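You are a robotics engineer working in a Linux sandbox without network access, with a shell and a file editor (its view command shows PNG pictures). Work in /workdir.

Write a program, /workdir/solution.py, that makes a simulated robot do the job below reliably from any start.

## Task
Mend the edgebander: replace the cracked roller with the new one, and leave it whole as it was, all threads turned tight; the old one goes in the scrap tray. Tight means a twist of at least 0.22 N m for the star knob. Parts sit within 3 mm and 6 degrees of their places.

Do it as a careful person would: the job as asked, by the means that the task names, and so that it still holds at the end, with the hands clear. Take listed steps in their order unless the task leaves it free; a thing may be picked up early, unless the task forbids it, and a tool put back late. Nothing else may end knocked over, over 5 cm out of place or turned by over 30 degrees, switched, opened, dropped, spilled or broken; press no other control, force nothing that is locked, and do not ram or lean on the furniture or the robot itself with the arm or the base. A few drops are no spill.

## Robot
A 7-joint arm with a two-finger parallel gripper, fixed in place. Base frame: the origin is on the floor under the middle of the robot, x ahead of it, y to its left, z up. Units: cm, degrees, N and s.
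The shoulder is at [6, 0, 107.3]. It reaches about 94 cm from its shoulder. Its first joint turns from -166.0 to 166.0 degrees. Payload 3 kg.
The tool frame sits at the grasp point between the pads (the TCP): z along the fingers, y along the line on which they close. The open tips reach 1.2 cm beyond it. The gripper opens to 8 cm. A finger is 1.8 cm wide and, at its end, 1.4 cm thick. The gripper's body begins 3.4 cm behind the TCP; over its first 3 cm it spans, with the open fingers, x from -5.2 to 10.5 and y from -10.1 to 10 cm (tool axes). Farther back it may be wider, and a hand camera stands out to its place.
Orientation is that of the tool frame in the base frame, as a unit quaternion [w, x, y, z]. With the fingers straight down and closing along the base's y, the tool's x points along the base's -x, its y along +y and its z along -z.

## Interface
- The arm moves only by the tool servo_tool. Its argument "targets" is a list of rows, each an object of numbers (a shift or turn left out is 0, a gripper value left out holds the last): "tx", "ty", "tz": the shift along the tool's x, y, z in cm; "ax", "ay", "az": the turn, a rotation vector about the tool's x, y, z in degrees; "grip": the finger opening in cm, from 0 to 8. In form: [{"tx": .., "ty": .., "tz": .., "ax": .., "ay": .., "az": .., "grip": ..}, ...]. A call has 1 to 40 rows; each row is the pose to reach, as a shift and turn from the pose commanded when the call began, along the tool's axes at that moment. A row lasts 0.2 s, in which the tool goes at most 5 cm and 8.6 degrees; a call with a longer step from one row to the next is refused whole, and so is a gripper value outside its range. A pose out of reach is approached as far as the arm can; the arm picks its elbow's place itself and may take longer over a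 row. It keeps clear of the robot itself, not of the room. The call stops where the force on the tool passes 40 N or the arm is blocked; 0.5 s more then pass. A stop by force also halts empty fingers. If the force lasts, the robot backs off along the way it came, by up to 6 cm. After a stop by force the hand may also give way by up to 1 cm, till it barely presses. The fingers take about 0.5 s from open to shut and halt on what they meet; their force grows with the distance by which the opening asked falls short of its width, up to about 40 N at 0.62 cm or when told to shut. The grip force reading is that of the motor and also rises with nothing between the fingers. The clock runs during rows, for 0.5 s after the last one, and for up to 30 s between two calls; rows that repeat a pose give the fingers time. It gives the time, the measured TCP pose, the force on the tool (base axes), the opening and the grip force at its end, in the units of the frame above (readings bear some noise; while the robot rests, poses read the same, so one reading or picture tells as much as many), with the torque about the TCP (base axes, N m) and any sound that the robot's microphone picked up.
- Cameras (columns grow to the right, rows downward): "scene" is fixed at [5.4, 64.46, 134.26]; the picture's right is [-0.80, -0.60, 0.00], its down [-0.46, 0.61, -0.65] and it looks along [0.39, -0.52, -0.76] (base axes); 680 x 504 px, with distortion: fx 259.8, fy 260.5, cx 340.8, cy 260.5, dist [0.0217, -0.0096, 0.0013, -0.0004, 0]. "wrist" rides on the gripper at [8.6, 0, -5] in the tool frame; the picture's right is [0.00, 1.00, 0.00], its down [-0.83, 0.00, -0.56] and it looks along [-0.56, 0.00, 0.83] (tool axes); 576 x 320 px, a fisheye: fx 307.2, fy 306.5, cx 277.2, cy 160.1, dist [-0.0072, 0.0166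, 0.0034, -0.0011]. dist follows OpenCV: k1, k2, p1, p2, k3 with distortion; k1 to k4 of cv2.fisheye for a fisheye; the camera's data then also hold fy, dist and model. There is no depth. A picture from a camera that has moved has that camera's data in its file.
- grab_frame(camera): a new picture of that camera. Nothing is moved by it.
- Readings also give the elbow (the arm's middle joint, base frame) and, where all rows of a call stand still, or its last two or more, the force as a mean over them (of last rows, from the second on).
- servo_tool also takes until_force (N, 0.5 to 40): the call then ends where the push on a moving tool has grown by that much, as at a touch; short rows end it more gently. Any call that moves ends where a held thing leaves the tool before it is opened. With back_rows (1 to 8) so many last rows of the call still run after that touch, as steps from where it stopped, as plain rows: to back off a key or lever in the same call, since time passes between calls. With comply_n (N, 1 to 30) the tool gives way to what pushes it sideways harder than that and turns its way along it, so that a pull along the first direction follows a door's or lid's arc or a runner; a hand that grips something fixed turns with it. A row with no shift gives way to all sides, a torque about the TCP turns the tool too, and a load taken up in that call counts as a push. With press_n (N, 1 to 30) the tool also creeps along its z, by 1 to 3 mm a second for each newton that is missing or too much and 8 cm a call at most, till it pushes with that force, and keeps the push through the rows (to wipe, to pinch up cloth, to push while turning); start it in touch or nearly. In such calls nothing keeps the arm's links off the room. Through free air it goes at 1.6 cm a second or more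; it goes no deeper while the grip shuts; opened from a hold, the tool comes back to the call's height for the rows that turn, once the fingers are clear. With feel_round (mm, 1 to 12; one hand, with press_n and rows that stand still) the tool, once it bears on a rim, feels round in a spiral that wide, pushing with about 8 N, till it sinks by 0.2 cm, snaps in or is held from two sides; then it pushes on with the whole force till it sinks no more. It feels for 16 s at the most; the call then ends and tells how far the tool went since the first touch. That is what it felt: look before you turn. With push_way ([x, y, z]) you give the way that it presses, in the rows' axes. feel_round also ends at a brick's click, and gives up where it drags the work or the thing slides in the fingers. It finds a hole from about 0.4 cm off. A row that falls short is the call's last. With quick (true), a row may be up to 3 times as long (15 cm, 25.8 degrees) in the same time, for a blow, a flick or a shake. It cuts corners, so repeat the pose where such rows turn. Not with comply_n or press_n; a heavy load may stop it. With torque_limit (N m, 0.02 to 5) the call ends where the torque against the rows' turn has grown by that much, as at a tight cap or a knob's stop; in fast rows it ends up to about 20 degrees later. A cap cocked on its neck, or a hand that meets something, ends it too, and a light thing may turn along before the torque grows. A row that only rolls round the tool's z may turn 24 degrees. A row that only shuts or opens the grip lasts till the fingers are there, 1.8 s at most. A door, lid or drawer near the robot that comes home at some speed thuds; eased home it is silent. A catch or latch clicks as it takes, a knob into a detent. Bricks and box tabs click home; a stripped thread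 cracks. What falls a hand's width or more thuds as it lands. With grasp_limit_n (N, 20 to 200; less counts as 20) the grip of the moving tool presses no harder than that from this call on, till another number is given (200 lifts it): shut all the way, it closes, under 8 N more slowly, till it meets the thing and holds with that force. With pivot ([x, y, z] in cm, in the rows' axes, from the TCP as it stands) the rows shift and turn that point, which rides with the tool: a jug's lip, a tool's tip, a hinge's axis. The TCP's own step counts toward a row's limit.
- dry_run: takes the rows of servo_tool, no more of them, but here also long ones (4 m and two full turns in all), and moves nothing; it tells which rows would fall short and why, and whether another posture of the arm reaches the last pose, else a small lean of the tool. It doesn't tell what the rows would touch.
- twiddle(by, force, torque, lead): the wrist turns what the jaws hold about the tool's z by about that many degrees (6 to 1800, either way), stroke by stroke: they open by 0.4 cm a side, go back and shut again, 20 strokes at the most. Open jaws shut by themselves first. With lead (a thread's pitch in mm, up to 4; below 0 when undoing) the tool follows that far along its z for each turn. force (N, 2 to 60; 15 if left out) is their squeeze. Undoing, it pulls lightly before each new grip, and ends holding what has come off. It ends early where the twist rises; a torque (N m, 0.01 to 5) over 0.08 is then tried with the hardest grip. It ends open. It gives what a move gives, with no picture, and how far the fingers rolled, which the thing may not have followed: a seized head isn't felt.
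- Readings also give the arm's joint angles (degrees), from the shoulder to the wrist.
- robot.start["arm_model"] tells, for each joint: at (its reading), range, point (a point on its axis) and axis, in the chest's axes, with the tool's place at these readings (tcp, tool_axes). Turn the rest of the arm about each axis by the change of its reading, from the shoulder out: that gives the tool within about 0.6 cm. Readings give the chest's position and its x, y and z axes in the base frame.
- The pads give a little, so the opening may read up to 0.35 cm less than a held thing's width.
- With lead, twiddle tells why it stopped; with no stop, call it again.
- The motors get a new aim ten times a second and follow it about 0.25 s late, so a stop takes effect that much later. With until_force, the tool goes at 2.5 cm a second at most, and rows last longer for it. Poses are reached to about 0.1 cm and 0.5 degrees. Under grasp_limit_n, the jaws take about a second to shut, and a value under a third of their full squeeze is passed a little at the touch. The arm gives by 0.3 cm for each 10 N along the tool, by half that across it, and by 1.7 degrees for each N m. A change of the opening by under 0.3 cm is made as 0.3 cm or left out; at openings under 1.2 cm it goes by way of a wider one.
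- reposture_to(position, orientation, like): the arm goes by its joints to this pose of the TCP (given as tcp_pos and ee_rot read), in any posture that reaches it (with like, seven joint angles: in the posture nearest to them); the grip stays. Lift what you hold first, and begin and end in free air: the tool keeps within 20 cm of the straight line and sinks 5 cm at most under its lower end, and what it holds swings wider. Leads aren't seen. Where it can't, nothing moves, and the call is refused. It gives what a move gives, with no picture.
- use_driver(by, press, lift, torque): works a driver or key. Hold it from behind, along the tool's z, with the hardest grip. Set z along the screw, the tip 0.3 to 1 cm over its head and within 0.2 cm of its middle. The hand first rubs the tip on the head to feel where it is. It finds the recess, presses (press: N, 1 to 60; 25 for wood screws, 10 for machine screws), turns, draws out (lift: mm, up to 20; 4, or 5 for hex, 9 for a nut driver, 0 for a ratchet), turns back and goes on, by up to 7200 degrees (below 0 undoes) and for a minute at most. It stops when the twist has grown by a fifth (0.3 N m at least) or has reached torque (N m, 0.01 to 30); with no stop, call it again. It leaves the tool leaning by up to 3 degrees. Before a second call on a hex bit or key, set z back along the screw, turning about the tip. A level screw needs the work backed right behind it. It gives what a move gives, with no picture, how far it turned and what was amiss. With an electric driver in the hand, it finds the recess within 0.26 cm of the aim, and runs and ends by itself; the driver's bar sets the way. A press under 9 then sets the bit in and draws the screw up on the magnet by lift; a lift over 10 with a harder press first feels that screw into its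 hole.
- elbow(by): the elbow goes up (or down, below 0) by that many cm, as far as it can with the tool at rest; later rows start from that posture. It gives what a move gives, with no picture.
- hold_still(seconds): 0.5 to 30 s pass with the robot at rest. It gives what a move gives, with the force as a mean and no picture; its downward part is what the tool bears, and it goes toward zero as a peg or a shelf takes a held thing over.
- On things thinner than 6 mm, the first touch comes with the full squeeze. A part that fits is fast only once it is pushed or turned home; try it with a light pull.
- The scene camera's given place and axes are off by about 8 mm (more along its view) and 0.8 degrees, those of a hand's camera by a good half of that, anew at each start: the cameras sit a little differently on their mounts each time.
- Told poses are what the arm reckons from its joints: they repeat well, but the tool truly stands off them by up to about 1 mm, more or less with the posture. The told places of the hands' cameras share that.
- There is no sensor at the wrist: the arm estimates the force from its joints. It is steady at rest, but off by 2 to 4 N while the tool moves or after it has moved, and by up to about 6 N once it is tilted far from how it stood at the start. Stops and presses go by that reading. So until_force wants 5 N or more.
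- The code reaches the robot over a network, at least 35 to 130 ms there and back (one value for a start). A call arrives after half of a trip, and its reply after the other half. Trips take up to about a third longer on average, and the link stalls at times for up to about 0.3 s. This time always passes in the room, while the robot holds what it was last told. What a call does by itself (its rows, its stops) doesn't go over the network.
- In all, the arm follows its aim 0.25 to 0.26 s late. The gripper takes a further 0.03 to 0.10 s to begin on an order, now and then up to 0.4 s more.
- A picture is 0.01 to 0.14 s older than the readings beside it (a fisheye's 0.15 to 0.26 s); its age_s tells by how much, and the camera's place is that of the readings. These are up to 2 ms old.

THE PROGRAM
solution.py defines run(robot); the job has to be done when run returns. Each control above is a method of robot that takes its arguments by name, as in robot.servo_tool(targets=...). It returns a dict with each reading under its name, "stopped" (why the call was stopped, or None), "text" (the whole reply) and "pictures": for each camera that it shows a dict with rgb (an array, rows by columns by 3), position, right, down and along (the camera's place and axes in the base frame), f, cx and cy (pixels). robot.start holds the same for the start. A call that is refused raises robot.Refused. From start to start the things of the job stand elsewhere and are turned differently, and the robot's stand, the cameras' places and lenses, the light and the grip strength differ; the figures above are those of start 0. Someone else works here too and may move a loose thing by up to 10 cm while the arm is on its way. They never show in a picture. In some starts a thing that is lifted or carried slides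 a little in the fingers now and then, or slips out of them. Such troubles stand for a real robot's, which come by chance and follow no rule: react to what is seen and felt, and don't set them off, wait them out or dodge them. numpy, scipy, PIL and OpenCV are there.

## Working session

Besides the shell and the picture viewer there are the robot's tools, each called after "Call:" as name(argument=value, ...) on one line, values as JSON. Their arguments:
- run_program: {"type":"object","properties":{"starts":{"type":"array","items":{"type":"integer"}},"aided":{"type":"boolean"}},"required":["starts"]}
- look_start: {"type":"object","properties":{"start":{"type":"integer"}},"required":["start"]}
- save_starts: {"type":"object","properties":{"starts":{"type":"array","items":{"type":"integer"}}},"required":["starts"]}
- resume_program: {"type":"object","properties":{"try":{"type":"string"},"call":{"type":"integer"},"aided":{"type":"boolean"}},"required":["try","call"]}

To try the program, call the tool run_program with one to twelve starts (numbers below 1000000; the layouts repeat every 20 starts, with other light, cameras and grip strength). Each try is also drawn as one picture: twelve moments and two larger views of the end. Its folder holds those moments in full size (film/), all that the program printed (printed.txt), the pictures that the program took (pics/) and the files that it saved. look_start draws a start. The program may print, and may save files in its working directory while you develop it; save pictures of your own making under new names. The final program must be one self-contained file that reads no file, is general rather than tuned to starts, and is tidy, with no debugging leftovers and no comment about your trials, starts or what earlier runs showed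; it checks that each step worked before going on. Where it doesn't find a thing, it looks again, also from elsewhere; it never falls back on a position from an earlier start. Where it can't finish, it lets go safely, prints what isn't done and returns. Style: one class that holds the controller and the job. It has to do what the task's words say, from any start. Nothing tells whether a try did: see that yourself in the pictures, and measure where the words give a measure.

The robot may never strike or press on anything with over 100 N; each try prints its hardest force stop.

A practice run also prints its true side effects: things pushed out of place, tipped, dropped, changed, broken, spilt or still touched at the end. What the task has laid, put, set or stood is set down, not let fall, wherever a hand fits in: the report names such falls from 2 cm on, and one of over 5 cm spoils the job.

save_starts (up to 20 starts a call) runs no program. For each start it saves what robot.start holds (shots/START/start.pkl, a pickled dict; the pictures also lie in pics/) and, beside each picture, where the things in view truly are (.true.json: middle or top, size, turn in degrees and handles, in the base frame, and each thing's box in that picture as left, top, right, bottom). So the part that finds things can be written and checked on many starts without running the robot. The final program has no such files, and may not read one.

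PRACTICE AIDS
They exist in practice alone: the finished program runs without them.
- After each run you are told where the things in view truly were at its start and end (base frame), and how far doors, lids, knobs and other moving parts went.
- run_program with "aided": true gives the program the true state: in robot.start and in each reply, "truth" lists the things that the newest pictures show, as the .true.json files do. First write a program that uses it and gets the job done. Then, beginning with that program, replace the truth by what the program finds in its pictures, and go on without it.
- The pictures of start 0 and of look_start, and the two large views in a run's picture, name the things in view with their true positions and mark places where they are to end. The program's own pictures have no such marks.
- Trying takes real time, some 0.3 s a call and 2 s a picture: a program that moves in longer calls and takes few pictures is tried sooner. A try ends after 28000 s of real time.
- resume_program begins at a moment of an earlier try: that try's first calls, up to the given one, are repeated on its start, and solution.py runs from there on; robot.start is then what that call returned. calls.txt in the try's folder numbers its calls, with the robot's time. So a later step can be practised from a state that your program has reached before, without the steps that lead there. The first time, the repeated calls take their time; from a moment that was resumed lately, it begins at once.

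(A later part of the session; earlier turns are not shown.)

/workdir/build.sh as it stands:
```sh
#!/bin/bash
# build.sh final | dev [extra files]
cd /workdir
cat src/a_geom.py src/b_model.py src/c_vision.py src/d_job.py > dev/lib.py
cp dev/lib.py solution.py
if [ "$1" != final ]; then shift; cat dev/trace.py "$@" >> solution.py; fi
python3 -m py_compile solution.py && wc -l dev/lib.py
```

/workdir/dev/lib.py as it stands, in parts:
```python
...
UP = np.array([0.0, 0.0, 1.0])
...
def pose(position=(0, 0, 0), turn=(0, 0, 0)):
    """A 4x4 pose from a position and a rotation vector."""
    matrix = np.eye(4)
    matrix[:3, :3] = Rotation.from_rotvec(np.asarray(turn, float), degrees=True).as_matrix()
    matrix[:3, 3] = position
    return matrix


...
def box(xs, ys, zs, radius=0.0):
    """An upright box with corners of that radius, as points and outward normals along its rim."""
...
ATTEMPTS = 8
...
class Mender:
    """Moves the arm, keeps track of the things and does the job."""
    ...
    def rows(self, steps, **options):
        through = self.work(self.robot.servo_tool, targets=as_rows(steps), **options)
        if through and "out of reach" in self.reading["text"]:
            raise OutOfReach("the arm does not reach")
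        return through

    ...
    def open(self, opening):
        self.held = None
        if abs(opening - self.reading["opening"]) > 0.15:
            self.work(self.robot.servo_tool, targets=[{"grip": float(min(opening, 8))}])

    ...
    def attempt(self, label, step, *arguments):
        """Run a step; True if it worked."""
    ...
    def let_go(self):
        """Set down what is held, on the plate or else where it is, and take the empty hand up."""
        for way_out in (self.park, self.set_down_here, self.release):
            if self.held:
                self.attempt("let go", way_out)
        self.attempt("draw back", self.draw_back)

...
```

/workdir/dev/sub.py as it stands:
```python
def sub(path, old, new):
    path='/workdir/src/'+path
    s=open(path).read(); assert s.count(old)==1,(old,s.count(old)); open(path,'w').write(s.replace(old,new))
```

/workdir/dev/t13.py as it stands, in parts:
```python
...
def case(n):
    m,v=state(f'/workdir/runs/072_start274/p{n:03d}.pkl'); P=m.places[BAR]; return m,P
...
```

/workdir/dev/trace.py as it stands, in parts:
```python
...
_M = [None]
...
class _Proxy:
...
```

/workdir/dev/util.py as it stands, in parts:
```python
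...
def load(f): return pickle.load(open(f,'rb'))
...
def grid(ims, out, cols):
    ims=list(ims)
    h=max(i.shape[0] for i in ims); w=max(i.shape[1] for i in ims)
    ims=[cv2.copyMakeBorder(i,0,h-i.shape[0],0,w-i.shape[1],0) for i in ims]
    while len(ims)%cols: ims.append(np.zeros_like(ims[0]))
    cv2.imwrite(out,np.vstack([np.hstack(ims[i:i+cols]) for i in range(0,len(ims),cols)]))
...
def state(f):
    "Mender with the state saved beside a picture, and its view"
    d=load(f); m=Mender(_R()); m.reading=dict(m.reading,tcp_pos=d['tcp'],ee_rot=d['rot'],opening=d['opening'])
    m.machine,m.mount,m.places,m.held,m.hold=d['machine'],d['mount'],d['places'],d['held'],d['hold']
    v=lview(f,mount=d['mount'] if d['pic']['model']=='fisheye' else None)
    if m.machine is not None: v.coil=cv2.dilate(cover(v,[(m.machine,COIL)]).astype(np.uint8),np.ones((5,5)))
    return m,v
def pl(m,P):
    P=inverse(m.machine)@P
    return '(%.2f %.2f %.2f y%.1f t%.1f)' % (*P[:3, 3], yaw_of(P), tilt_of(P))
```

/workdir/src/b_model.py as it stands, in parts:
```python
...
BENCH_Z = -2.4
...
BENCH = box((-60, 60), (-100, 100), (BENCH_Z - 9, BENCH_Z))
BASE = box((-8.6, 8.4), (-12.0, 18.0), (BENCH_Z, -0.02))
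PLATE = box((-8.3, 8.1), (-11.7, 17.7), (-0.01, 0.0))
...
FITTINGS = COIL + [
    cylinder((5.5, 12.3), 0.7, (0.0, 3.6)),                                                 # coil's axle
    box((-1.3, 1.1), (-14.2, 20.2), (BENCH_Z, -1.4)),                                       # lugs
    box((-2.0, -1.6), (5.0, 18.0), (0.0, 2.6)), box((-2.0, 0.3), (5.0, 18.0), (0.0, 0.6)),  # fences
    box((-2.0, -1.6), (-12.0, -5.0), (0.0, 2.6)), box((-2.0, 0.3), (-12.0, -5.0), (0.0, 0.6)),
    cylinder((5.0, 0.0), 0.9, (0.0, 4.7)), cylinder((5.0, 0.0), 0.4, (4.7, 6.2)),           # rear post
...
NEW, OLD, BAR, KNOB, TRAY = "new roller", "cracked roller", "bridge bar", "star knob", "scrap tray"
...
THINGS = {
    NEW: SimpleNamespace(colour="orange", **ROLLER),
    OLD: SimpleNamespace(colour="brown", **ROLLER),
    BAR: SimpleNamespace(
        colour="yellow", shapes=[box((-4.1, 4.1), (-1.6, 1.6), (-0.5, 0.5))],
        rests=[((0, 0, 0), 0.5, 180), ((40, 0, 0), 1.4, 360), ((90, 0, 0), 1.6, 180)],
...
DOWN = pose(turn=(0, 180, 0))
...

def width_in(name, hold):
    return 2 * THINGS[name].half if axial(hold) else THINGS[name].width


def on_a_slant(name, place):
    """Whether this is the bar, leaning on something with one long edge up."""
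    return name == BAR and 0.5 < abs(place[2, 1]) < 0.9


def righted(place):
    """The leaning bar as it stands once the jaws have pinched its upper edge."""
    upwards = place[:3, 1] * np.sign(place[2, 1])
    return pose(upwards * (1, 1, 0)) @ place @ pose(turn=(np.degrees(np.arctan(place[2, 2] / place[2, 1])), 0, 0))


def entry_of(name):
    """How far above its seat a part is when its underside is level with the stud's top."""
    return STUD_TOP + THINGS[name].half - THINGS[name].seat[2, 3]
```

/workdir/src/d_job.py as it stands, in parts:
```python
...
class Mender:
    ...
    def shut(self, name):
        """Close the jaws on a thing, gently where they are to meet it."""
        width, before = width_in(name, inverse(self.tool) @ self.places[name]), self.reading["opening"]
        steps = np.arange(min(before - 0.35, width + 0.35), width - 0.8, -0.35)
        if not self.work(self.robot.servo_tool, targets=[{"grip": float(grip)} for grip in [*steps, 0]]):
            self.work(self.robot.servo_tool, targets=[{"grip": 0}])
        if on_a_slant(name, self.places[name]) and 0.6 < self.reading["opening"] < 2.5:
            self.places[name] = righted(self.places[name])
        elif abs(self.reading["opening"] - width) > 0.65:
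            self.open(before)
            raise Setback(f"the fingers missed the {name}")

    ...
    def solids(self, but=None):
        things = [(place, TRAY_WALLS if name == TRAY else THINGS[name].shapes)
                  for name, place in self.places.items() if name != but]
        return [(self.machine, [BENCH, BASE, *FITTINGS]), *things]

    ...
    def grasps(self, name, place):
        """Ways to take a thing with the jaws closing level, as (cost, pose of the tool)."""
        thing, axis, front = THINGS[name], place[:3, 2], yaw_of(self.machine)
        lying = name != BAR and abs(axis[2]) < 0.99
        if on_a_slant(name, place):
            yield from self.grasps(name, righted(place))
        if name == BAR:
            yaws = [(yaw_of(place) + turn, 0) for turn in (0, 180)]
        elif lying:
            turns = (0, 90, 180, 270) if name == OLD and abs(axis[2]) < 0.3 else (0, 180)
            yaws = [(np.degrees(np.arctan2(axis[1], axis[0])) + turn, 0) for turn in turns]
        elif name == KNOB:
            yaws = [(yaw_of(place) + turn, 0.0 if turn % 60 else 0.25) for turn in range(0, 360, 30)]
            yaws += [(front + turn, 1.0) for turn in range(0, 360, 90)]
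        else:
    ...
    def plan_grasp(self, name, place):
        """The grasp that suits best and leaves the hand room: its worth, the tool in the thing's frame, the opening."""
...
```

Call:
run_program(starts=[40,41,42,43,44,45,46,47], aided=true)

```text
start 40: the program ran to its end; ended at 1373 s after 765 calls; force stops 1, the hardest at 40 N; side effects: none; picture: runs/075_start40/film.png
truly, at the start (base frame, cm): roller middle [14.8, 56.3, 76.1], turned -36.0 degrees; bridge bar middle [40.4, 46.0, 81.6], turned -45.0 degrees; star knob middle [38.6, 44.3, 83.2], turned -45.0 degrees; cracked roller middle [38.6, 44.3, 78.9], turned -45.0 degrees; scrap top [21.0, 65.1, 74.4], turned 125.0 degrees
truly, at the end (base frame, cm): roller middle [14.8, 56.3, 76.1], turned -36.0 degrees; bridge bar middle [31.4, 42.6, 76.9], turned -66.0 degrees; cracked roller middle [37.5, 49.6, 78.4], turned -95.0 degrees; scrap top [21.0, 65.1, 74.4], turned 125.0 degrees; edgebander leaflet middle [48.4, 73.8, 87.3], turned -27.0 degrees; scrap tray middle [21.0, 65.1, 75.4], turned 125.0 degrees; screw foot middle [60.3, 36.6, 75.6], turned -45.0 degrees; screw foot middle [55.3, 30.5, 75.6], turned -39.0 degrees; screw foot middle [66.3, 42.6, 75.6], turned -45.0 degrees; leg socket middle [60.2, 24.6, 75.7], turned -47.0 degrees; leg socket middle [66.3, 30.6, 75.7], turned -43.0 degrees; leg socket middle [54.2, 18.6, 75.7], turned -51.0 degrees; leg socket middle [72.3, 36.6, 75.7], turned -39.0 degrees

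start 41: the program ran to its end; ended at 993 s after 539 calls; force stops 0; side effects: eb roller old was dropped, not set down; picture: runs/075_start41/film.png
truly, at the start (base frame, cm): roller middle [12.5, 42.8, 76.1], turned -105.0 degrees; bridge bar middle [36.8, 35.4, 81.6], turned -45.0 degrees; star knob middle [35.1, 33.7, 83.2], turned -45.0 degrees; cracked roller middle [35.1, 33.7, 78.9], turned -45.0 degrees; scrap top [7.1, 62.2, 74.4], turned -45.0 degrees; screw foot middle [44.8, 13.9, 75.6], turned -45.0 degrees; screw foot middle [50.8, 19.9, 75.6], turned -45.0 degrees; leg socket middle [50.7, 8.0, 75.7], turned -51.0 degrees; leg socket middle [56.7, 14.0, 75.7], turned -47.0 degrees; screw foot middle [56.8, 26.0, 75.6], turned -45.0 degrees; leg socket middle [62.7, 20.0, 75.7], turned -43.0 degrees
truly, at the end (base frame, cm): roller middle [12.5, 42.8, 76.1], turned -105.0 degrees; bridge bar middle [33.5, 26.5, 76.9], turned -25.0 degrees; star knob middle [32.5, 20.7, 75.5], turned -104.0 degrees; cracked roller middle [95.0, 49.7, 76.1], turned -152.0 degrees; scrap top [7.1, 62.2, 74.4], turned -45.0 degrees; screw foot middle [44.8, 13.9, 75.6], turned -45.0 degrees; screw foot middle [50.8, 19.9, 75.6], turned -45.0 degrees; screw foot middle [56.8, 26.0, 75.6], turned -45.0 degrees; leg socket middle [50.7, 8.0, 75.7], turned -51.0 degrees; leg socket middle [56.7, 14.0, 75.7], turned -47.0 degrees; screw foot middle [62.8, 32.0, 75.6], turned -45.0 degrees; leg socket middle [62.7, 20.0, 75.7], turned -43.0 degrees; leg socket middle [68.7, 26.0, 75.7], turned -39.0 degrees

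start 42: the program ran to its end; ended at 1225 s after 660 calls; force stops 0; side effects: eb knob on the floor; picture: runs/075_start42/film.png
truly, at the start (base frame, cm): roller middle [26.0, 51.9, 76.1], turned 153.0 degrees; bridge bar middle [47.4, 39.0, 81.6], turned -45.0 degrees; star knob middle [45.7, 37.2, 83.2], turned -45.0 degrees; cracked roller middle [45.7, 37.2, 78.9], turned -45.0 degrees; scrap top [17.7, 65.8, 74.4], turned -45.0 degrees; screw foot middle [55.4, 17.5, 75.6], turned -45.0 degrees; screw foot middle [61.4, 23.5, 75.6], turned -45.0 degrees; leg socket middle [61.3, 11.6, 75.7], turned -51.0 degrees; leg socket middle [67.3, 17.6, 75.7], turned -47.0 degrees; screw foot middle [67.4, 29.5, 75.6], turned -45.0 degrees
truly, at the end (base frame, cm): roller middle [26.0, 51.9, 76.1], turned 153.0 degrees; bridge bar middle [55.3, 20.2, 74.5], turned 119.0 degrees; cracked roller middle [17.5, 65.7, 76.4], turned 45.0 degrees; scrap top [17.7, 65.8, 74.4], turned -45.0 degrees; scrap tray middle [17.7, 65.8, 75.4], turned -45.0 degrees; edgebander leaflet middle [59.5, 61.6, 87.3], turned -55.0 degrees

start 43: the program ran to its end; ended at 2271 s after 1444 calls; force stops 1, the hardest at 40 N; side effects: none; picture: runs/075_start43/film.png
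truly, at the start (base frame, cm): roller middle [14.6, 43.3, 76.1], turned -104.0 degrees; bridge bar middle [40.4, 39.0, 81.6], turned -45.0 degrees; star knob middle [38.6, 37.2, 83.2], turned -45.0 degrees; cracked roller middle [38.6, 37.2, 78.9], turned -45.0 degrees; scrap top [12.7, 56.7, 74.4], turned -124.0 degrees; scrap tray middle [12.7, 56.7, 75.4], turned -124.0 degrees
truly, at the end (base frame, cm): roller middle [14.6, 43.3, 76.1], turned -104.0 degrees; bridge bar middle [31.3, 35.7, 76.9], turned -65.0 degrees; star knob middle [41.1, 26.4, 77.9], turned 91.0 degrees; cracked roller middle [39.6, 42.2, 78.5], turned 149.0 degrees; scrap top [12.7, 56.7, 74.4], turned -124.0 degrees; edgebander leaflet middle [46.2, 68.5, 87.3], turned -43.0 degrees; screw foot middle [54.3, 23.5, 75.6], turned -45.0 degrees; screw foot middle [60.3, 29.5, 75.6], turned -45.0 degrees; screw foot middle [48.3, 17.5, 75.6], turned -45.0 degrees; screw foot middle [66.3, 35.5, 75.6], turned -45.0 degrees; scrap tray middle [12.7, 56.7, 75.4], turned -124.0 degrees; leg socket middle [60.2, 17.5, 75.7], turned -47.0 degrees; leg socket middle [66.3, 23.5, 75.7], turned -43.0 degrees; leg socket middle [54.2, 11.5, 75.7], turned -51.0 degrees; leg socket middle [72.3, 29.6, 75.7], turned -39.0 degrees

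start 44: the program ran to its end; ended at 988 s after 548 calls; force stops 0; side effects: eb knob on the floor; picture: runs/075_start44/film.png
truly, at the start (base frame, cm): roller middle [53.2, -29.0, 76.1], turned 127.0 degrees; bridge bar middle [35.4, -43.9, 81.6], turned -135.0 degrees; star knob middle [33.7, -42.1, 83.2], turned -135.0 degrees; cracked roller middle [33.7, -42.1, 78.9], turned -135.0 degrees; scrap top [62.2, -14.1, 74.4], turned -135.0 degrees; screw foot middle [13.9, -51.8, 75.6], turned -135.0 degrees; screw foot middle [19.9, -57.8, 75.6], turned -135.0 degrees
truly, at the end (base frame, cm): roller middle [53.2, -29.0, 76.1], turned 127.0 degrees; bridge bar middle [36.0, -39.3, 77.8], turned 59.0 degrees; star knob middle [-14.0, -27.1, 1.1], turned -135.0 degrees; cracked roller middle [33.6, -42.2, 78.9], turned -136.0 degrees; screw foot middle [19.9, -57.8, 75.6], turned -135.0 degrees; screw foot middle [13.9, -51.8, 75.6], turned -135.0 degrees; screw foot middle [26.0, -63.9, 75.6], turned -135.0 degrees; screw foot middle [32.0, -69.9, 75.6], turned -135.0 degrees; leg socket middle [14.0, -63.8, 75.7], turned -137.0 degrees; leg socket middle [8.0, -57.8, 75.7], turned -141.0 degrees; leg socket middle [20.0, -69.8, 75.7], turned -133.0 degrees; leg socket middle [26.0, -75.8, 75.7], turned -129.0 degrees; edgebander leaflet middle [73.8, -46.5, 87.3], turned -116.0 degrees; scrap tray middle [62.2, -14.1, 75.4], turned -135.0 degrees

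start 45: the program ran to its end; ended at 1082 s after 530 calls; force stops 1, the hardest at 46 N; side effects: eb roller old on the floor; eb roller old was dropped, not set down; picture: runs/075_start45/film.png
truly, at the start (base frame, cm): roller middle [24.3, 54.0, 76.1], turned -152.0 degrees; bridge bar middle [47.4, 46.0, 81.6], turned -45.0 degrees; star knob middle [45.7, 44.3, 83.2], turned -45.0 degrees; cracked roller middle [45.7, 44.3, 78.9], turned -45.0 degrees; scrap top [15.9, 63.4, 74.4], turned 171.0 degrees
truly, at the end (base frame, cm): roller middle [24.3, 54.0, 76.1], turned -152.0 degrees; bridge bar middle [44.3, 48.1, 76.9], turned 149.0 degrees; star knob middle [65.5, 38.3, 75.5], turned 98.0 degrees; scrap top [15.9, 63.4, 74.4], turned 171.0 degrees; scrap tray middle [15.9, 63.4, 75.4], turned 171.0 degrees; screw foot middle [55.4, 24.5, 75.6], turned -45.0 degrees

start 46: the program ran to its end; ended at 1025 s after 558 calls; force stops 0; side effects: eb knob on the floor; picture: runs/075_start46/film.png
truly, at the start (base frame, cm): roller middle [23.1, 58.7, 76.1], turned -168.0 degrees; bridge bar middle [43.9, 42.5, 81.6], turned -45.0 degrees; star knob middle [42.1, 40.7, 83.2], turned -45.0 degrees; cracked roller middle [42.1, 40.7, 78.9], turned -45.0 degrees; scrap top [14.1, 69.3, 74.4], turned -45.0 degrees; screw foot middle [51.8, 21.0, 75.6], turned -45.0 degrees; screw foot middle [57.8, 27.0, 75.6], turned -45.0 degrees; leg socket middle [57.8, 15.1, 75.7], turned -51.0 degrees; leg socket middle [63.8, 21.1, 75.7], turned -47.0 degrees; screw foot middle [63.9, 33.0, 75.6], turned -45.0 degrees; leg socket middle [69.8, 27.1, 75.7], turned -43.0 degrees; screw foot middle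 [69.9, 39.0, 75.6], turned -45.0 degrees; leg socket middle [75.8, 33.1, 75.7], turned -39.0 degrees
truly, at the end (base frame, cm): roller middle [23.1, 58.7, 76.1], turned -168.0 degrees; bridge bar middle [57.3, 34.4, 74.5], turned -42.0 degrees; star knob middle [102.9, 47.6, 1.1], turned 102.0 degrees; cracked roller middle [14.0, 69.3, 76.4], turned 45.0 degrees; scrap top [14.1, 69.3, 74.4], turned -45.0 degrees; scrap tray middle [14.1, 69.3, 75.4], turned -45.0 degrees; edgebander leaflet middle [36.8, 76.4, 87.3], turned -50.0 degrees

start 47: the program ran to its end; ended at 1007 s after 525 calls; force stops 0; side effects: none; picture: runs/075_start47/film.png
truly, at the start (base frame, cm): roller middle [29.4, 49.8, 76.1], turned -14.0 degrees; bridge bar middle [51.0, 35.4, 81.6], turned -45.0 degrees; star knob middle [49.2, 33.7, 83.2], turned -45.0 degrees; cracked roller middle [49.2, 33.7, 78.9], turned -45.0 degrees; scrap top [21.2, 62.2, 74.4], turned -45.0 degrees
truly, at the end (base frame, cm): roller middle [29.4, 49.8, 76.1], turned -14.0 degrees; bridge bar middle [57.6, 34.6, 76.9], turned -119.0 degrees; star knob middle [51.6, 22.5, 77.5], turned 105.0 degrees; cracked roller middle [21.3, 62.3, 76.5], turned -27.0 degrees; scrap top [21.2, 62.2, 74.4], turned -45.0 degrees; scrap tray middle [21.2, 62.2, 75.4], turned -45.0 degrees; edgebander leaflet middle [55.6, 59.3, 87.3], turned -43.0 degrees
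```

```bash
cd /workdir && python3 dev/results.py 075 all | cut -c1-170
```

```text
40 knob (-4.53 -7.03 9.88 -> p20 [ -2.87 -23.39 -1.31] y-49 t180 FAIL unseen unseen 
40 bar (-0.95 -1.61 9.13 -> p98 [ 0.48 -3.44 1.59] y-6 t55 OK2 drag 
40 bar (-4.49 3.23 9.12 -> p118 [-3.57 2.56 1.39] y18 t38 OK1  
40 bar (-0.88 1.47 9.14 -> p135 [0.67 3.84 1.59] y175 t90 OK1  
40 bar (-0.90 1.56 9.06 -> p147 [1.44 7.59 1.59] y114 t142 OK5 drag missed drag HARD1
40 cracked (0.85 9.59 10.68 -> p178 [2.44 3.78 2.09] y-54 t90 OK4 drag drag drag 
41 knob (-4.58 -7.05 9.70 -> p20 [-10.65 -7.14 -0.96] y-59 t54 FAIL unseen unseen 
41 bar (-0.90 -1.58 9.11 -> p80 [ 5.33 -5. 0.44] y132 t180 OK1  
41 bar (-2.76 -2.43 9.16 -> p90 [ -7.95 -16.19 -1.96] y175 t0 OK1  
41 bar (-0.94 -1.62 9.17 -> p100 [ 0.67 -7.69 0.74] y87 t11 OK3 drag reach 
41 bar (-0.93 -1.59 9.14 -> p113 [ 1.66 -5.71 1.74] y-61 t76 OK1  
41 cracked (0.07 4.46 10.66 -> p128 [ 53.65 -30.91 -0.36] y-107 t90 FAIL unseen 
42 knob (-4.60 -7.04 9.71 -> p20 [-22.18 50.01 -75.31] y34 t180 FAIL unseen unseen 
42 bar (-4.55 -3.22 9.10 -> p78 [10.14 -7.99 -0.31] y-9 t157 OK4  
42 bar (-4.47 -3.23 9.10 -> p122 [ -2.69 -16.52 -1.91] y164 t180 FAIL drag unseen unseen 
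42 cracked (0.07 7.46 10.73 -> p157 [3.88 2.74 2.09] y22 t90 OK2 drag 
43 knob (-2.59 -4.06 9.74 -> p20 [ 11.71 -11.11 -0.95] y-54 t54 OK1  
43 knob (-5.95 -9.21 9.78 -> p30 [-6.05 -9.12 1.05] y-90 t0 OK2 moved 
43 knob (-4.58 -6.99 9.70 -> p44 [-3.91 9.63 1.05] y47 t180 FAIL reach 
43 bar (-4.53 3.20 9.05 -> p204 [-5.31 5.66 0.45] y-78 t180 OK1  
43 bar (-2.82 2.50 9.06 -> p214 [1.55 3.92 1.55] y30 t90 OK1  
43 bar (-2.82 2.39 9.09 -> p226 [-5.14 16.34 0.45] y-103 t180 OK2 blocked blocked HARD2
43 bar (-2.81 2.45 9.11 -> p238 [-0. 3.06 1.65] y-166 t111 OK3 drag 
43 cracked (-1.42 10.19 10.73 -> p266 [4.24 3.5 2.05] y13 t90 OK1  
44 knob (-5.39 -8.27 9.80 -> p20 [-44.39 -23.1 -75.36] y0 t180 FAIL unseen unseen 
44 bar (0.78 0.81 9.14 -> p100 [-0.83 3.63 1.44] y-153 t136 FAIL missed missed missed missed missed missed missed 
45 knob (-2.65 -3.98 9.75 -> p20 [ 9.75 -18.26 -0.92] y143 t54 FAIL unseen unseen 
45 bar (-0.98 1.58 9.07 -> p80 [3.54 5.23 0.68] y-49 t3 OK3 drag blocked blocked 
45 bar (-2.82 2.43 9.15 -> p98 [1.35 3.74 1.68] y-163 t114 FAIL missed drag drag drag drag drag blocked HARD2
45 cracked (-0.75 3.35 10.64 -> p116 [ 45.58 -34.06 -74.32] y61 t0 FAIL unseen unseen 
46 knob (-5.43 -8.29 9.80 -> p20 [-3.73 -5.54 1.09] y149 t0 OK1  
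46 knob (-4.65 -7.10 9.73 -> p30 [ 47.81 -38.15 -75.31] y147 t180 FAIL unseen unseen 
46 bar (-4.54 -3.24 9.15 -> p104 [ 6.24 -15.23 -1.91] y3 t180 FAIL blocked blocked blocked blocked blocked blocked blocked 
46 cracked (0.02 5.81 10.68 -> p125 [4.97 4.71 1.99] y-70 t90 OK2 reach 
46 cracked (0.02 2.07 10.66 -> p137 [4.41 3.44 2.09] y118 t90 OK2 drag 
47 knob (-5.37 -8.29 9.71 -> p20 [-4.05 -6.56 1.07] y-150 t0 OK1  
47 knob (-5.39 -8.36 9.74 -> p30 [-3.77 -5.71 1.07] y-150 t0 OK1  
47 knob (-2.63 -4.02 9.77 -> p40 [-13.87 -16.12 -0.93] y-77 t90 OK1  
47 bar (0.76 0.80 9.06 -> p57 [ 5.84 -1.46 4.07] y-72 t73 FAIL unseen unseen 
47 cracked (0.07 5.78 10.73 -> p107 [0.11 3.27 2.47] y-1 t0 OK1  
47 cracked (0.01 2.08 10.74 -> p114 [0.18 0.23 6.77] y49 t1 OK1  
47 cracked (0.07 10.96 10.74 -> p119 [11.08 -1.73 -0.33] y49 t0 OK2 blocked 
{'star knob': [6, 13], 'bridge bar': [14, 19], 'cracked roller': [8, 10]}
```

```bash
cd /workdir && python3 - <<'EOF'
import glob,re,collections,os
c=collections.Counter(); runs=0; rows=[]
for f in sorted(glob.glob('runs/*/printed.txt')):
    d=os.path.dirname(f); log=d+'/log.txt'
    if os.path.exists(log) and 'INJECT' in open(log).read(): continue
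    t=open(f).read()
    if 'mended' not in t and 'Not done' not in t: continue
    runs+=1
    s=re.findall(r"step '([^']*)': the (.*?) slipped",t)
    for a,b in s: c[a]+=1
    if s: rows.append((d[5:],[a.split()[0]+'-'+b.split()[-1][:4] if 'roller' not in b else a.split()[0]+'-'+b[:3] for a,b in s],'mended' in t))
print(runs,c)
for r in rows: print(*r)
EOF
```

```text
121 Counter({'take off the bridge bar': 8, 'fit the bridge bar': 7, 'put the cracked roller in the scrap tray': 6, 'fit the new roller': 4, 'screw the star knob tight': 1})
010_start3 ['put-cra'] True
010_start6 ['screw-knob'] False
017_start104 ['fit-new'] True
017_start110 ['fit-new'] True
017_start111 ['take-bar'] True
021_start201 ['fit-new'] True
022_start212 ['put-cra'] False
027_start233 ['take-bar'] False
030_start238 ['put-cra', 'fit-bar'] True
030_start240 ['take-bar', 'fit-new'] True
030_start244 ['fit-bar', 'fit-bar'] True
054_start254 ['take-bar'] True
054_start255 ['take-bar'] True
054_start256 ['take-bar'] True
054_start259 ['fit-bar'] True
055_start259 ['fit-bar'] True
063_start264 ['take-bar'] True
063_start267 ['fit-bar'] True
070_start275 ['put-cra', 'put-cra'] False
070_start730021 ['put-cra', 'fit-bar'] True
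072_start274 ['take-bar'] False
```

```bash
cd /workdir && cat > dev/case.sh <<'EOF'
#!/bin/bash
# case.sh run pic n : the log from that picture on
awk -v p="pic $2 " 'index($0,p){f=1} f' /workdir/runs/$1/log.txt | grep -v "   measure\|dry \|^find\|^pick\|^let_go" | grep "TRUE\|recognise\|plan_grasp\|SETBACK\|STOP\|RESULT\|press_n\|o[0-3]\.[0-9][0-9] F" | sed 's/the force on the tool changed.*/touch/; s/ Tz.*q7 -\?[0-9]*//; s/^ *//; s/{.press_n[^}]*}/DRAG/; s/{.until_force.: \([0-9.]*\)}/uf\1/; s/servo t[0-9]* //' | cut -c1-150 | head -$3
EOF
chmod +x dev/case.sh; echo "== 44"; dev/case.sh 075_start44 100 18; echo "== 45"; dev/case.sh 075_start45 98 14; echo "== 46"; dev/case.sh 075_start46 104 8; echo "== 42"; dev/case.sh 075_start42 122 12
```

```text
== 44
#268 pic 100 wrist TRUE bridge bar [-0.83  3.63  1.44] y-153 t136 TRUE cracked roller [-0.05 -0.11  2.44] y0 t0
recognise bridge bar (-0.78 3.58 1.47 y26.7 t46.1)
recognise bridge bar (-0.79 3.64 1.54 y26.8 t45.6)
plan_grasp [(1.75 5.71 3.42 y26.8 t0.0) 5.20]
#289  (1.89 5.72 3.90 y26.7 t0.5) o0.00 F[0.8, 1.9, 12.2]  
SETBACK in pick : the fingers missed the bridge bar
#295 pic 107 wrist TRUE bridge bar [-0.76  3.56  1.34] y-161 t142 TRUE cracked roller [-0.05 -0.11  2.44] y4 t0
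recognise bridge bar (-0.66 3.55 1.41 y19.0 t39.5)
plan_grasp [(2.12 5.32 3.30 y19.0 t15.0) 4.20]
#309  (2.20 5.44 3.94 y19.0 t14.6) o0.00 F[0.9, 4.4, 17.0]  
SETBACK in pick : the fingers missed the bridge bar
#315 pic 112 wrist TRUE bridge bar [-0.69  3.49  1.34] y-164 t144 TRUE cracked roller [-0.05 -0.11  2.44] y1 t0
plan_grasp [(-4.66 3.19 3.32 y16.1 t15.0) 4.20]
#330  (-4.70 3.27 3.81 y15.7 t14.7) o0.00 F[-1.4, 4.7, 13.7]  
SETBACK in pick : the fingers missed the bridge bar
#336 pic 115 wrist TRUE bridge bar [-0.62  3.56  1.34] y-164 t143
plan_grasp [(-4.57 3.22 3.34 y16.0 t15.0) 4.20]
#350  (-4.63 3.23 3.81 y16.0 t15.2) o0.00 F[-1.2, 7.0, 15.4]  
== 45
#339 pic 98 wrist TRUE bridge bar [1.35 3.74 1.68] y-163 t114 TRUE cracked roller [ 0.   -0.    2.48] y1 t0
recognise bridge bar (1.47 3.76 1.57 y16.5 t66.7)
recognise bridge bar (1.40 3.74 1.60 y16.5 t66.7)
plan_grasp [(3.32 4.31 3.50 y16.5 t0.0) 2.00]
#350  (1.52 7.74 11.07 y-0.1 t0.4) o1.98 F[0.4, -0.7, 0.6]  
#351  (3.29 4.32 10.98 y16.4 t0.1) o1.98 F[0.9, -1.2, 3.3]  
#352 uf10 (3.33 4.26 9.05 y16.4 t0.2) o1.98 F[0.4, 0.2, 2.5]  
#354 uf8 (3.30 4.30 5.99 y16.4 t0.2) o1.98 F[1.1, -0.1, 0.5]  
#356 uf8 (3.34 4.30 3.57 y16.8 t0.4) o1.99 F[1.8, 0.7, 2.4]  
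#357  (3.35 4.34 3.56 y16.8 t0.2) o2.00 F[2.8, -0.2, 3.0]  
#358  (3.26 4.25 3.51 y16.4 t0.3) o2.00 F[1.9, 0.1, 3.0]  
#359  (3.37 4.26 3.49 y16.4 t0.3) o2.02 F[1.9, -0.7, 3.5]  
#360  (3.48 4.20 4.06 y16.5 t0.2) o0.00 F[-0.6, 0.6, 1.1] STOP stopped in row 5: the held thing left the tool; the commanded pose is now the measured 
#361  (3.53 4.16 4.09 y16.4 t0.2) o0.00 F[-0.6, 0.6, 1.2]  
== 46
#313 pic 104 wrist TRUE bridge bar [  6.24 -15.23  -1.91] y3 t180
recognise bridge bar (6.36 -15.30 -1.99 y-177.7 t0.9)
recognise bridge bar (6.28 -15.21 -1.96 y-177.2 t0.9)
plan_grasp [(10.27 -15.01 -1.12 y2.8 t0.0) 5.20]
#328 uf8 (10.25 -15.01 1.97 y2.8 t0.2) o5.18 F[-0.4, -0.3, 0.4] STOP stopped in row 8: touch
SETBACK in pick : the hand did not get through (stopped in row 8: touch
plan_grasp [(10.24 -15.00 -0.96 y2.8 t15.0) 5.20]
#338 uf8 (10.36 -14.97 2.15 y2.6 t15.3) o5.18 F[0.9, -0.1, 0.9] STOP stopped in row 7: touch
== 42
#514 pic 122 wrist TRUE bridge bar [ -2.69 -16.52  -1.91] y164 t180
recognise bridge bar (-2.75 -16.53 -1.96 y-15.8 t2.0)
recognise bridge bar (-2.70 -16.49 -1.94 y-15.7 t2.0)
plan_grasp none
#534  (-2.84 -12.55 11.02 y0.1 t0.1) o0.00 F[-0.7, -1.0, 1.8]  
#535  (-2.69 -16.47 11.01 y0.1 t0.1) o0.00 F[-0.8, 0.6, -0.4]  
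#536 uf10 (-2.76 -16.55 1.31 y0.1 t0.1) o0.00 F[-0.4, -0.3, 1.6]  
#537 uf6.0 (-2.72 -16.54 -0.23 y0.1 t0.0) o0.00 F[-1.0, -0.5, 3.7] STOP stopped in row 13: touch
#538 DRAG (-5.07 -18.89 -0.20 y0.1 t0.1) o0.00 F[-0.2, 3.5, 7.2]  
#539  (-5.21 -19.01 2.47 y0.1 t0.1) o0.00 F[-1.3, -1.1, -0.2]  
SETBACK in pick : the bridge bar lay too close to something
#540 uf15 (-5.17 -18.98 10.97 y0.1 t0.1) o0.00 F[-0.1, 0.0, -0.2]  
```

```bash
cd /workdir/dev && python3 - <<'EOF'
from sub import sub
sub('b_model.py', '''def width_in(name, hold):
    return''', '''def width_in(name, hold):
    """How wide a thing with this pose in the tool's frame is between the jaws."""
    if name == BAR:
        return np.abs(hold[1, 1:3]) @ (THINGS[BAR].width, 2 * THINGS[BAR].half)
    return''')
sub('b_model.py', '''0.5 < abs(place[2, 1]) < 0.9
''', '''0.5 < abs(place[2, 1]) < 0.99
''')
sub('b_model.py', '''    """The leaning bar as it stands once the jaws have pinched its upper edge."""
    upwards = place[:3, 1] * np.sign(place[2, 1])
    return pose(upwards * (1, 1, 0)) @ place @ pose(turn=(np.degrees(np.arctan(place[2, 2] / place[2, 1])), 0, 0))
''', '''    """The leaning bar as it stands once the jaws have pinched its upper edge."""
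    return place @ pose(turn=(np.degrees(np.arctan(place[2, 2] / place[2, 1])), 0, 0))


def pinches(place):
    """Shifts of the grasp for a bar on its edge that hook the leaning bar's upper edge: deeply, or just so."""
    upwards, thing = place[:3, 1] * np.sign(place[2, 1]), THINGS[BAR]
    sag = thing.width / 2 * (1 - upwards[2]) + thing.half * abs(place[2, 2])
    return [-sag * UP, (0.5 - sag) * UP + upwards * (1, 1, 0)]
''')
sub('d_job.py', '''        if on_a_slant(name, place):
            yield from self.grasps(name, righted(place))
''', '''        for extra, shift in enumerate(pinches(place) if on_a_slant(name, place) else []):
            yield from ((cost + extra, tool) for cost, tool in self.grasps(name, pose(shift) @ righted(place)))
''')
sub('d_job.py', '''        if on_a_slant(name, self.places[name]) and 0.6 < self.reading["opening"] < 2.5:''',
 '''        if on_a_slant(name, self.places[name]) and 0.6 < self.reading["opening"] < max(width - 0.65, 1.6):''')
sub('d_job.py', '''[BENCH, BASE, *FITTINGS]''', '''[BENCH, NEXT_JOB, BASE, *FITTINGS]''')
sub('b_model.py', '''BASE = box(''', '''NEXT_JOB = box((-12, 24), (-40, -18.7), (BENCH_Z, 1.0))     # other people's parts stand here
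BASE = box(''')
EOF
cd .. && ./build.sh dev && cd dev && python3 - <<'EOF'
from util import *
for run,n in (('072_start274',38),('072_start274',51),('075_start44',106),('075_start44',114),('075_start45',103),('075_start46',109),('075_start42',127),('075_start40',152)):
    m,v=state(f'/workdir/runs/{run}/p{n:03d}.pkl'); P=m.places.get(BAR)
    if P is None: print(run,n,'none'); continue
    w,g,op=m.plan_grasp(BAR,P); print(run,pl(m,P),round(w,2),None if g is None else (pl(m,P@g@DOWN),round(op,2)))
ims=[]
for run,n in (('075_start44',105),('075_start45',102),('075_start47',58),('075_start46',108)):
    m,v=state(f'/workdir/runs/{run}/p{n:03d}.pkl'); ims.append(v.raw[:,:,::-1])
grid(ims,'o.png',2)
EOF
```

```text
1229 dev/lib.py
072_start274 (1.70 7.29 1.39 y-75.5 t40.0) -4.0 ('(2.50 4.19 2.33 y104.5 t15.0)', np.float64(5.09))
072_start274 (0.29 9.46 1.94 y91.7 t125.5) -5.21 ('(0.97 6.28 3.74 y-88.3 t0.0)', np.float64(4.67))
075_start44 (-0.80 3.61 1.51 y26.7 t45.6) -4.93 ('(1.75 5.68 3.08 y26.7 t0.0)', np.float64(4.95))
075_start44 (-0.55 3.57 1.41 y16.1 t39.5) -5.12 ('(-4.60 3.20 2.86 y16.1 t15.0)', np.float64(4.11))
075_start45 (1.40 3.74 1.60 y16.5 t66.7) -5.86 ('(5.35 4.50 3.66 y16.5 t40.0)', np.float64(3.18))
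075_start46 (6.28 -15.21 -1.96 y-177.2 t0.9) -inf None
075_start42 (-2.70 -16.49 -1.94 y-15.7 t2.0) -inf None
075_start40 (1.31 7.61 1.66 y111.8 t39.9) -inf None
```

View /workdir/dev/o.png

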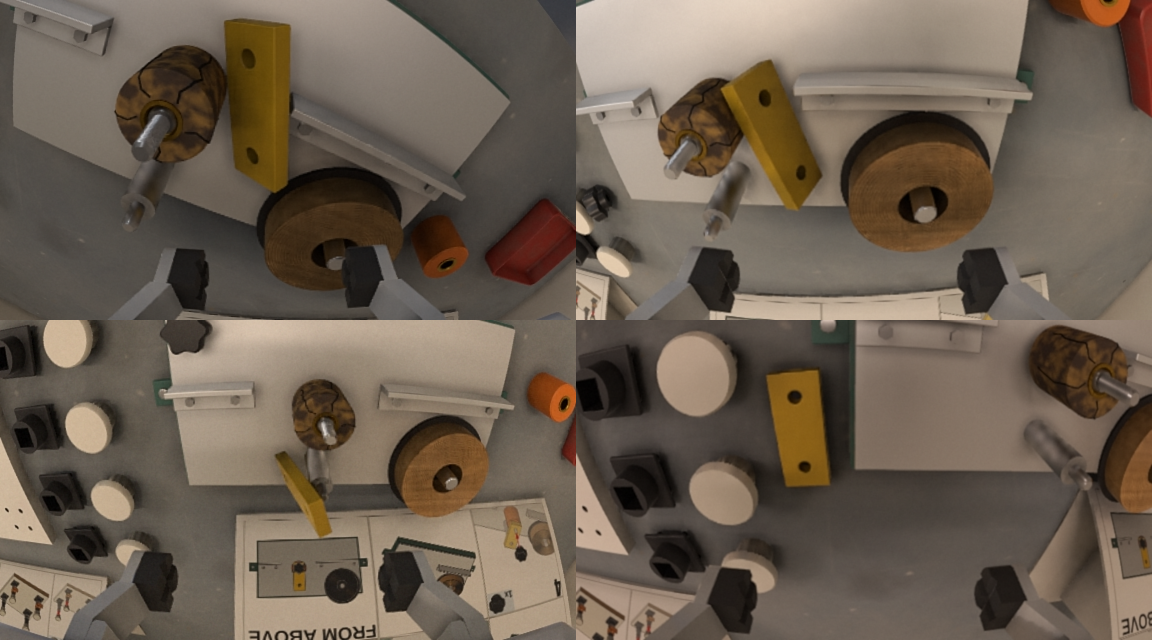

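```bash
cd /workdir/dev && cat > mkres2.py <<'EOF'
"mkres2.py run:pic ...: dev extra that takes up the state saved beside one of these pictures (the one whose tool pose matches)"
import sys,pickle,numpy as np,re
r=lambda a:'np.array(%s)'%np.round(a,7).tolist()
print('\n_S = [')
for a in sys.argv[1:]:
    run,pic=a.split(':'); d=pickle.load(open(f'/workdir/runs/{run}/p{int(pic):03d}.pkl','rb'))
    call=re.search(r'#(\d+) pic %s '%pic,open(f'/workdir/runs/{run}/log.txt').read()).group(1); print(run,'call',call,file=sys.stderr)
    print(f'''({r(d['tcp'])}, {r(d['machine'])}, {r(d['mount'])}, {{{", ".join(f"{k!r}: {r(v)}" for k,v in d['places'].items())}}}),''')
print(''']
def run(robot):
    m = Mender(_Proxy(robot)); _M[0] = m
    _, m.machine, m.mount, m.places = min(_S, key=lambda s: np.linalg.norm(s[0] - robot.start["tcp_pos"]))
    for k in range(ATTEMPTS):
        if m.attempt("bar", m.pick_square, BAR): print("HELD SQUARE after", k + 1); break
        m.let_go()
''')
EOF
python3 mkres2.py 075_start44:100 075_start45:98 075_start46:104 075_start42:122 075_start40:147 072_start274:37 072_start274:51 > res.py; cd .. && ./build.sh dev dev/res.py
```

```text
1229 dev/lib.py075_start44 call 268
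075_start45 call 339
075_start46 call 313
075_start42 call 514
075_start40 call 521
072_start274 call 142
072_start274 call 194
```

Call:
resume_program(try="075_start44", call=268, aided=true)

```text
start 44: the program ran to its end; ended at 703 s after 48 calls; force stops 0; side effects: eb knob on the floor; eb bridge is still touched; picture: runs/076_start44/film.png
truly, at the start (base frame, cm): roller middle [53.2, -29.0, 76.1], turned 127.0 degrees; bridge bar middle [35.4, -43.9, 81.6], turned -135.0 degrees; star knob middle [33.7, -42.1, 83.2], turned -135.0 degrees; cracked roller middle [33.7, -42.1, 78.9], turned -135.0 degrees; scrap top [62.2, -14.1, 74.4], turned -135.0 degrees; screw foot middle [13.9, -51.8, 75.6], turned -135.0 degrees; screw foot middle [19.9, -57.8, 75.6], turned -135.0 degrees
truly, at the end (base frame, cm): roller middle [53.2, -29.0, 76.1], turned 127.0 degrees; bridge bar middle [31.3, -35.3, 77.8], turned -154.0 degrees; star knob middle [-14.0, -27.1, 1.1], turned -135.0 degrees; cracked roller middle [33.6, -42.2, 78.9], turned -136.0 degrees; scrap top [62.2, -14.1, 74.4], turned -135.0 degrees; screw foot middle [13.9, -51.8, 75.6], turned -135.0 degrees; screw foot middle [19.9, -57.8, 75.6], turned -135.0 degrees; screw foot middle [26.0, -63.9, 75.6], turned -135.0 degrees; leg socket middle [8.0, -57.8, 75.7], turned -141.0 degrees; leg socket middle [14.0, -63.8, 75.7], turned -137.0 degrees; screw foot middle [32.0, -69.9, 75.6], turned -135.0 degrees; leg socket middle [20.0, -69.8, 75.7], turned -133.0 degrees; scrap tray middle [62.2, -14.1, 75.4], turned -135.0 degrees; leg socket middle [26.0, -75.8, 75.7], turned -129.0 degrees; edgebander leaflet middle [73.8, -46.5, 87.3], turned -116.0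 degrees
HELD SQUARE after 1
```

Call:
resume_program(try="075_start45", call=339, aided=true)

```text
start 45: the program ran to its end; ended at 823 s after 49 calls; force stops 0; side effects: eb bridge is still touched; picture: runs/077_start45/film.png
truly, at the start (base frame, cm): roller middle [24.3, 54.0, 76.1], turned -152.0 degrees; bridge bar middle [47.4, 46.0, 81.6], turned -45.0 degrees; star knob middle [45.7, 44.3, 83.2], turned -45.0 degrees; cracked roller middle [45.7, 44.3, 78.9], turned -45.0 degrees; scrap top [15.9, 63.4, 74.4], turned 171.0 degrees
truly, at the end (base frame, cm): roller middle [24.3, 54.0, 76.1], turned -152.0 degrees; bridge bar middle [47.8, 32.2, 77.8], turned 116.0 degrees; star knob middle [65.5, 38.3, 75.5], turned 98.0 degrees; cracked roller middle [45.7, 44.3, 78.9], turned -44.0 degrees; scrap top [15.9, 63.4, 74.4], turned 171.0 degrees; screw foot middle [55.4, 24.5, 75.6], turned -45.0 degrees; screw foot middle [61.4, 30.5, 75.6], turned -45.0 degrees; leg socket middle [61.3, 18.6, 75.7], turned -51.0 degrees; leg socket middle [67.3, 24.6, 75.7], turned -47.0 degrees; screw foot middle [69.1, 36.3, 75.6], turned -53.0 degrees; leg socket middle [73.3, 30.6, 75.7], turned -43.0 degrees; screw foot middle [73.4, 42.6, 75.6], turned -45.0 degrees; leg socket middle [79.3, 36.6, 75.7], turned -39.0 degrees; cupboard floor middle [85.6, 12.8, 74.9], turned -45.0 degrees; scrap tray middle [15.9, 63.4, 75.4], turned 171.0 degrees
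HELD SQUARE after 1
```

Call:
resume_program(try="075_start46", call=313, aided=true)

```text
start 46: the program ran to its end; ended at 986 s after 141 calls; force stops 0; side effects: eb knob on the floor; eb bridge is still touched; picture: runs/078_start46/film.png
truly, at the start (base frame, cm): roller middle [23.1, 58.7, 76.1], turned -168.0 degrees; bridge bar middle [43.9, 42.5, 81.6], turned -45.0 degrees; star knob middle [42.1, 40.7, 83.2], turned -45.0 degrees; cracked roller middle [42.1, 40.7, 78.9], turned -45.0 degrees; scrap top [14.1, 69.3, 74.4], turned -45.0 degrees; screw foot middle [51.8, 21.0, 75.6], turned -45.0 degrees; screw foot middle [57.8, 27.0, 75.6], turned -45.0 degrees; leg socket middle [57.8, 15.1, 75.7], turned -51.0 degrees; leg socket middle [63.8, 21.1, 75.7], turned -47.0 degrees; screw foot middle [63.9, 33.0, 75.6], turned -45.0 degrees; leg socket middle [69.8, 27.1, 75.7], turned -43.0 degrees; screw foot middle [69.9, 39.0, 75.6], turned -45.0 degrees; leg socket middle [75.8, 33.1, 75.7], turned -39.0 degrees
truly, at the end (base frame, cm): roller middle [23.1, 58.7, 76.1], turned -168.0 degrees; bridge bar middle [40.6, 33.5, 77.9], turned -25.0 degrees; star knob middle [102.9, 47.6, 1.1], turned 102.0 degrees; cracked roller middle [42.1, 40.7, 78.9], turned -45.0 degrees; scrap top [14.1, 69.3, 74.4], turned -45.0 degrees; screw foot middle [51.8, 21.0, 75.6], turned -45.0 degrees; screw foot middle [57.8, 27.0, 75.6], turned -45.0 degrees; screw foot middle [63.9, 33.0, 75.6], turned -45.0 degrees; leg socket middle [57.8, 15.1, 75.7], turned -51.0 degrees; leg socket middle [63.8, 21.1, 75.7], turned -47.0 degrees; screw foot middle [69.9, 39.0, 75.6], turned -45.0 degrees; leg socket middle [69.8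, 27.1, 75.7], turned -43.0 degrees; leg socket middle [75.8, 33.1, 75.7], turned -39.0 degrees; edgebander leaflet middle [36.8, 76.4, 87.3], turned -50.0 degrees; scrap tray middle [14.1, 69.3, 75.4], turned -45.0 degrees
Setback in the step 'bar': the bridge bar lay too close to something.
Setback in the step 'bar': the bridge bar lay too close to something.
Setback in the step 'bar': the bridge bar lay too close to something.
Setback in the step 'bar': the bridge bar lay too close to something.
Setback in the step 'bar': the bridge bar lay too close to something.
Setback in the step 'bar': the bridge bar lay too close to something.
HELD SQUARE after 7
```

Call:
resume_program(try="075_start42", call=514, aided=true)

```text
start 42: the program ran to its end; ended at 1137 s after 76 calls; force stops 0; side effects: eb knob on the floor; eb bridge is still touched; picture: runs/079_start42/film.png
truly, at the start (base frame, cm): roller middle [26.0, 51.9, 76.1], turned 153.0 degrees; bridge bar middle [47.4, 39.0, 81.6], turned -45.0 degrees; star knob middle [45.7, 37.2, 83.2], turned -45.0 degrees; cracked roller middle [45.7, 37.2, 78.9], turned -45.0 degrees; scrap top [17.7, 65.8, 74.4], turned -45.0 degrees; screw foot middle [55.4, 17.5, 75.6], turned -45.0 degrees; screw foot middle [61.4, 23.5, 75.6], turned -45.0 degrees; leg socket middle [61.3, 11.6, 75.7], turned -51.0 degrees; leg socket middle [67.3, 17.6, 75.7], turned -47.0 degrees; screw foot middle [67.4, 29.5, 75.6], turned -45.0 degrees
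truly, at the end (base frame, cm): roller middle [26.0, 51.9, 76.1], turned 153.0 degrees; bridge bar middle [44.0, 29.9, 77.9], turned 155.0 degrees; cracked roller middle [45.7, 37.2, 78.9], turned -44.0 degrees; scrap top [17.7, 65.8, 74.4], turned -45.0 degrees; screw foot middle [55.4, 17.5, 75.6], turned -45.0 degrees; screw foot middle [61.4, 23.3, 75.6], turned -43.0 degrees; screw foot middle [67.4, 29.5, 75.6], turned -45.0 degrees; leg socket middle [67.3, 17.6, 75.7], turned -47.0 degrees; screw foot middle [73.4, 35.5, 75.6], turned -45.0 degrees; leg socket middle [73.3, 23.6, 75.7], turned -43.0 degrees; edgebander leaflet middle [59.5, 61.6, 87.3], turned -55.0 degrees; leg socket middle [79.3, 29.6, 75.7], turned -39.0 degrees; scrap tray middle [17.7, 65.8, 75.4], turned -45.0 degrees
Setback in the step 'bar': the bridge bar lay too close to something.
Setback in the step 'bar': the bridge bar lay too close to something.
HELD SQUARE after 3
```

Call:
resume_program(try="072_start274", call=142, aided=true)

```text
start 274: the program ran to its end; ended at 496 s after 75 calls; force stops 0; side effects: eb bridge is still touched; picture: runs/080_start274/film.png
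truly, at the start (base frame, cm): roller middle [29.6, 42.9, 76.1], turned -10.0 degrees; bridge bar middle [47.4, 24.8, 81.6], turned -45.0 degrees; star knob middle [45.7, 23.1, 83.2], turned -45.0 degrees; cracked roller middle [45.7, 23.1, 78.9], turned -45.0 degrees; scrap top [17.7, 51.6, 74.4], turned -45.0 degrees; screw foot middle [55.4, 3.3, 75.6], turned -45.0 degrees; screw foot middle [61.4, 9.4, 75.6], turned -45.0 degrees; leg socket middle [61.3, -2.6, 75.7], turned -51.0 degrees; leg socket middle [67.3, 3.4, 75.7], turned -47.0 degrees; screw foot middle [67.4, 15.4, 75.6], turned -45.0 degrees; leg socket middle [73.3, 9.4, 75.7], turned -43.0 degrees
truly, at the end (base frame, cm): roller middle [29.6, 42.9, 76.1], turned -10.0 degrees; bridge bar middle [40.7, 19.2, 77.8], turned -44.0 degrees; star knob middle [48.1, 12.0, 77.5], turned 165.0 degrees; cracked roller middle [17.7, 51.7, 76.5], turned -45.0 degrees; scrap top [17.7, 51.6, 74.4], turned -45.0 degrees; screw foot middle [55.4, 3.3, 75.6], turned -45.0 degrees; screw foot middle [61.4, 9.4, 75.6], turned -45.0 degrees; screw foot middle [67.4, 15.4, 75.6], turned -45.0 degrees; leg socket middle [61.3, -2.6, 75.7], turned -51.0 degrees; leg socket middle [67.3, 3.4, 75.7], turned -47.0 degrees; screw foot middle [73.4, 21.4, 75.6], turned -45.0 degrees; leg socket middle [73.3, 9.4, 75.7], turned -43.0 degrees; leg socket middle [79.3, 15.4, 75.7], turned -39.0 degrees; edgebander leaflet middle [42.1, 59.3, 87.3], turned -53.0 degrees; scrap tray middle [17.7, 51.6, 75.4], turned -45.0 degrees
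HELD SQUARE after 1
```

Call:
resume_program(try="072_start274", call=194, aided=true)

```text
start 274: the program ran to its end; ended at 552 s after 50 calls; force stops 0; side effects: eb bridge is still touched; picture: runs/081_start274/film.png
truly, at the start (base frame, cm): roller middle [29.6, 42.9, 76.1], turned -10.0 degrees; bridge bar middle [47.4, 24.8, 81.6], turned -45.0 degrees; star knob middle [45.7, 23.1, 83.2], turned -45.0 degrees; cracked roller middle [45.7, 23.1, 78.9], turned -45.0 degrees; scrap top [17.7, 51.6, 74.4], turned -45.0 degrees; screw foot middle [55.4, 3.3, 75.6], turned -45.0 degrees; screw foot middle [61.4, 9.4, 75.6], turned -45.0 degrees; leg socket middle [61.3, -2.6, 75.7], turned -51.0 degrees; leg socket middle [67.3, 3.4, 75.7], turned -47.0 degrees; screw foot middle [67.4, 15.4, 75.6], turned -45.0 degrees; leg socket middle [73.3, 9.4, 75.7], turned -43.0 degrees
truly, at the end (base frame, cm): roller middle [29.6, 42.9, 76.1], turned -10.0 degrees; bridge bar middle [31.2, 17.4, 75.5], turned -67.0 degrees; star knob middle [48.1, 12.0, 77.5], turned 165.0 degrees; screw foot middle [55.4, 3.3, 75.6], turned -45.0 degrees; screw foot middle [61.4, 9.4, 75.6], turned -45.0 degrees; leg socket middle [61.3, -2.6, 75.7], turned -51.0 degrees; screw foot middle [67.4, 15.4, 75.6], turned -45.0 degrees; scrap tray middle [17.7, 51.6, 75.4], turned -45.0 degrees; leg socket middle [67.3, 3.4, 75.7], turned -47.0 degrees; screw foot middle [73.4, 21.4, 75.6], turned -45.0 degrees; leg socket middle [73.3, 9.4, 75.7], turned -43.0 degrees; edgebander leaflet middle [42.1, 59.3, 87.3], turned -53.0 degrees
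Setback in the step 'bar': the bridge bar slipped out of the fingers.
HELD SQUARE after 2
```

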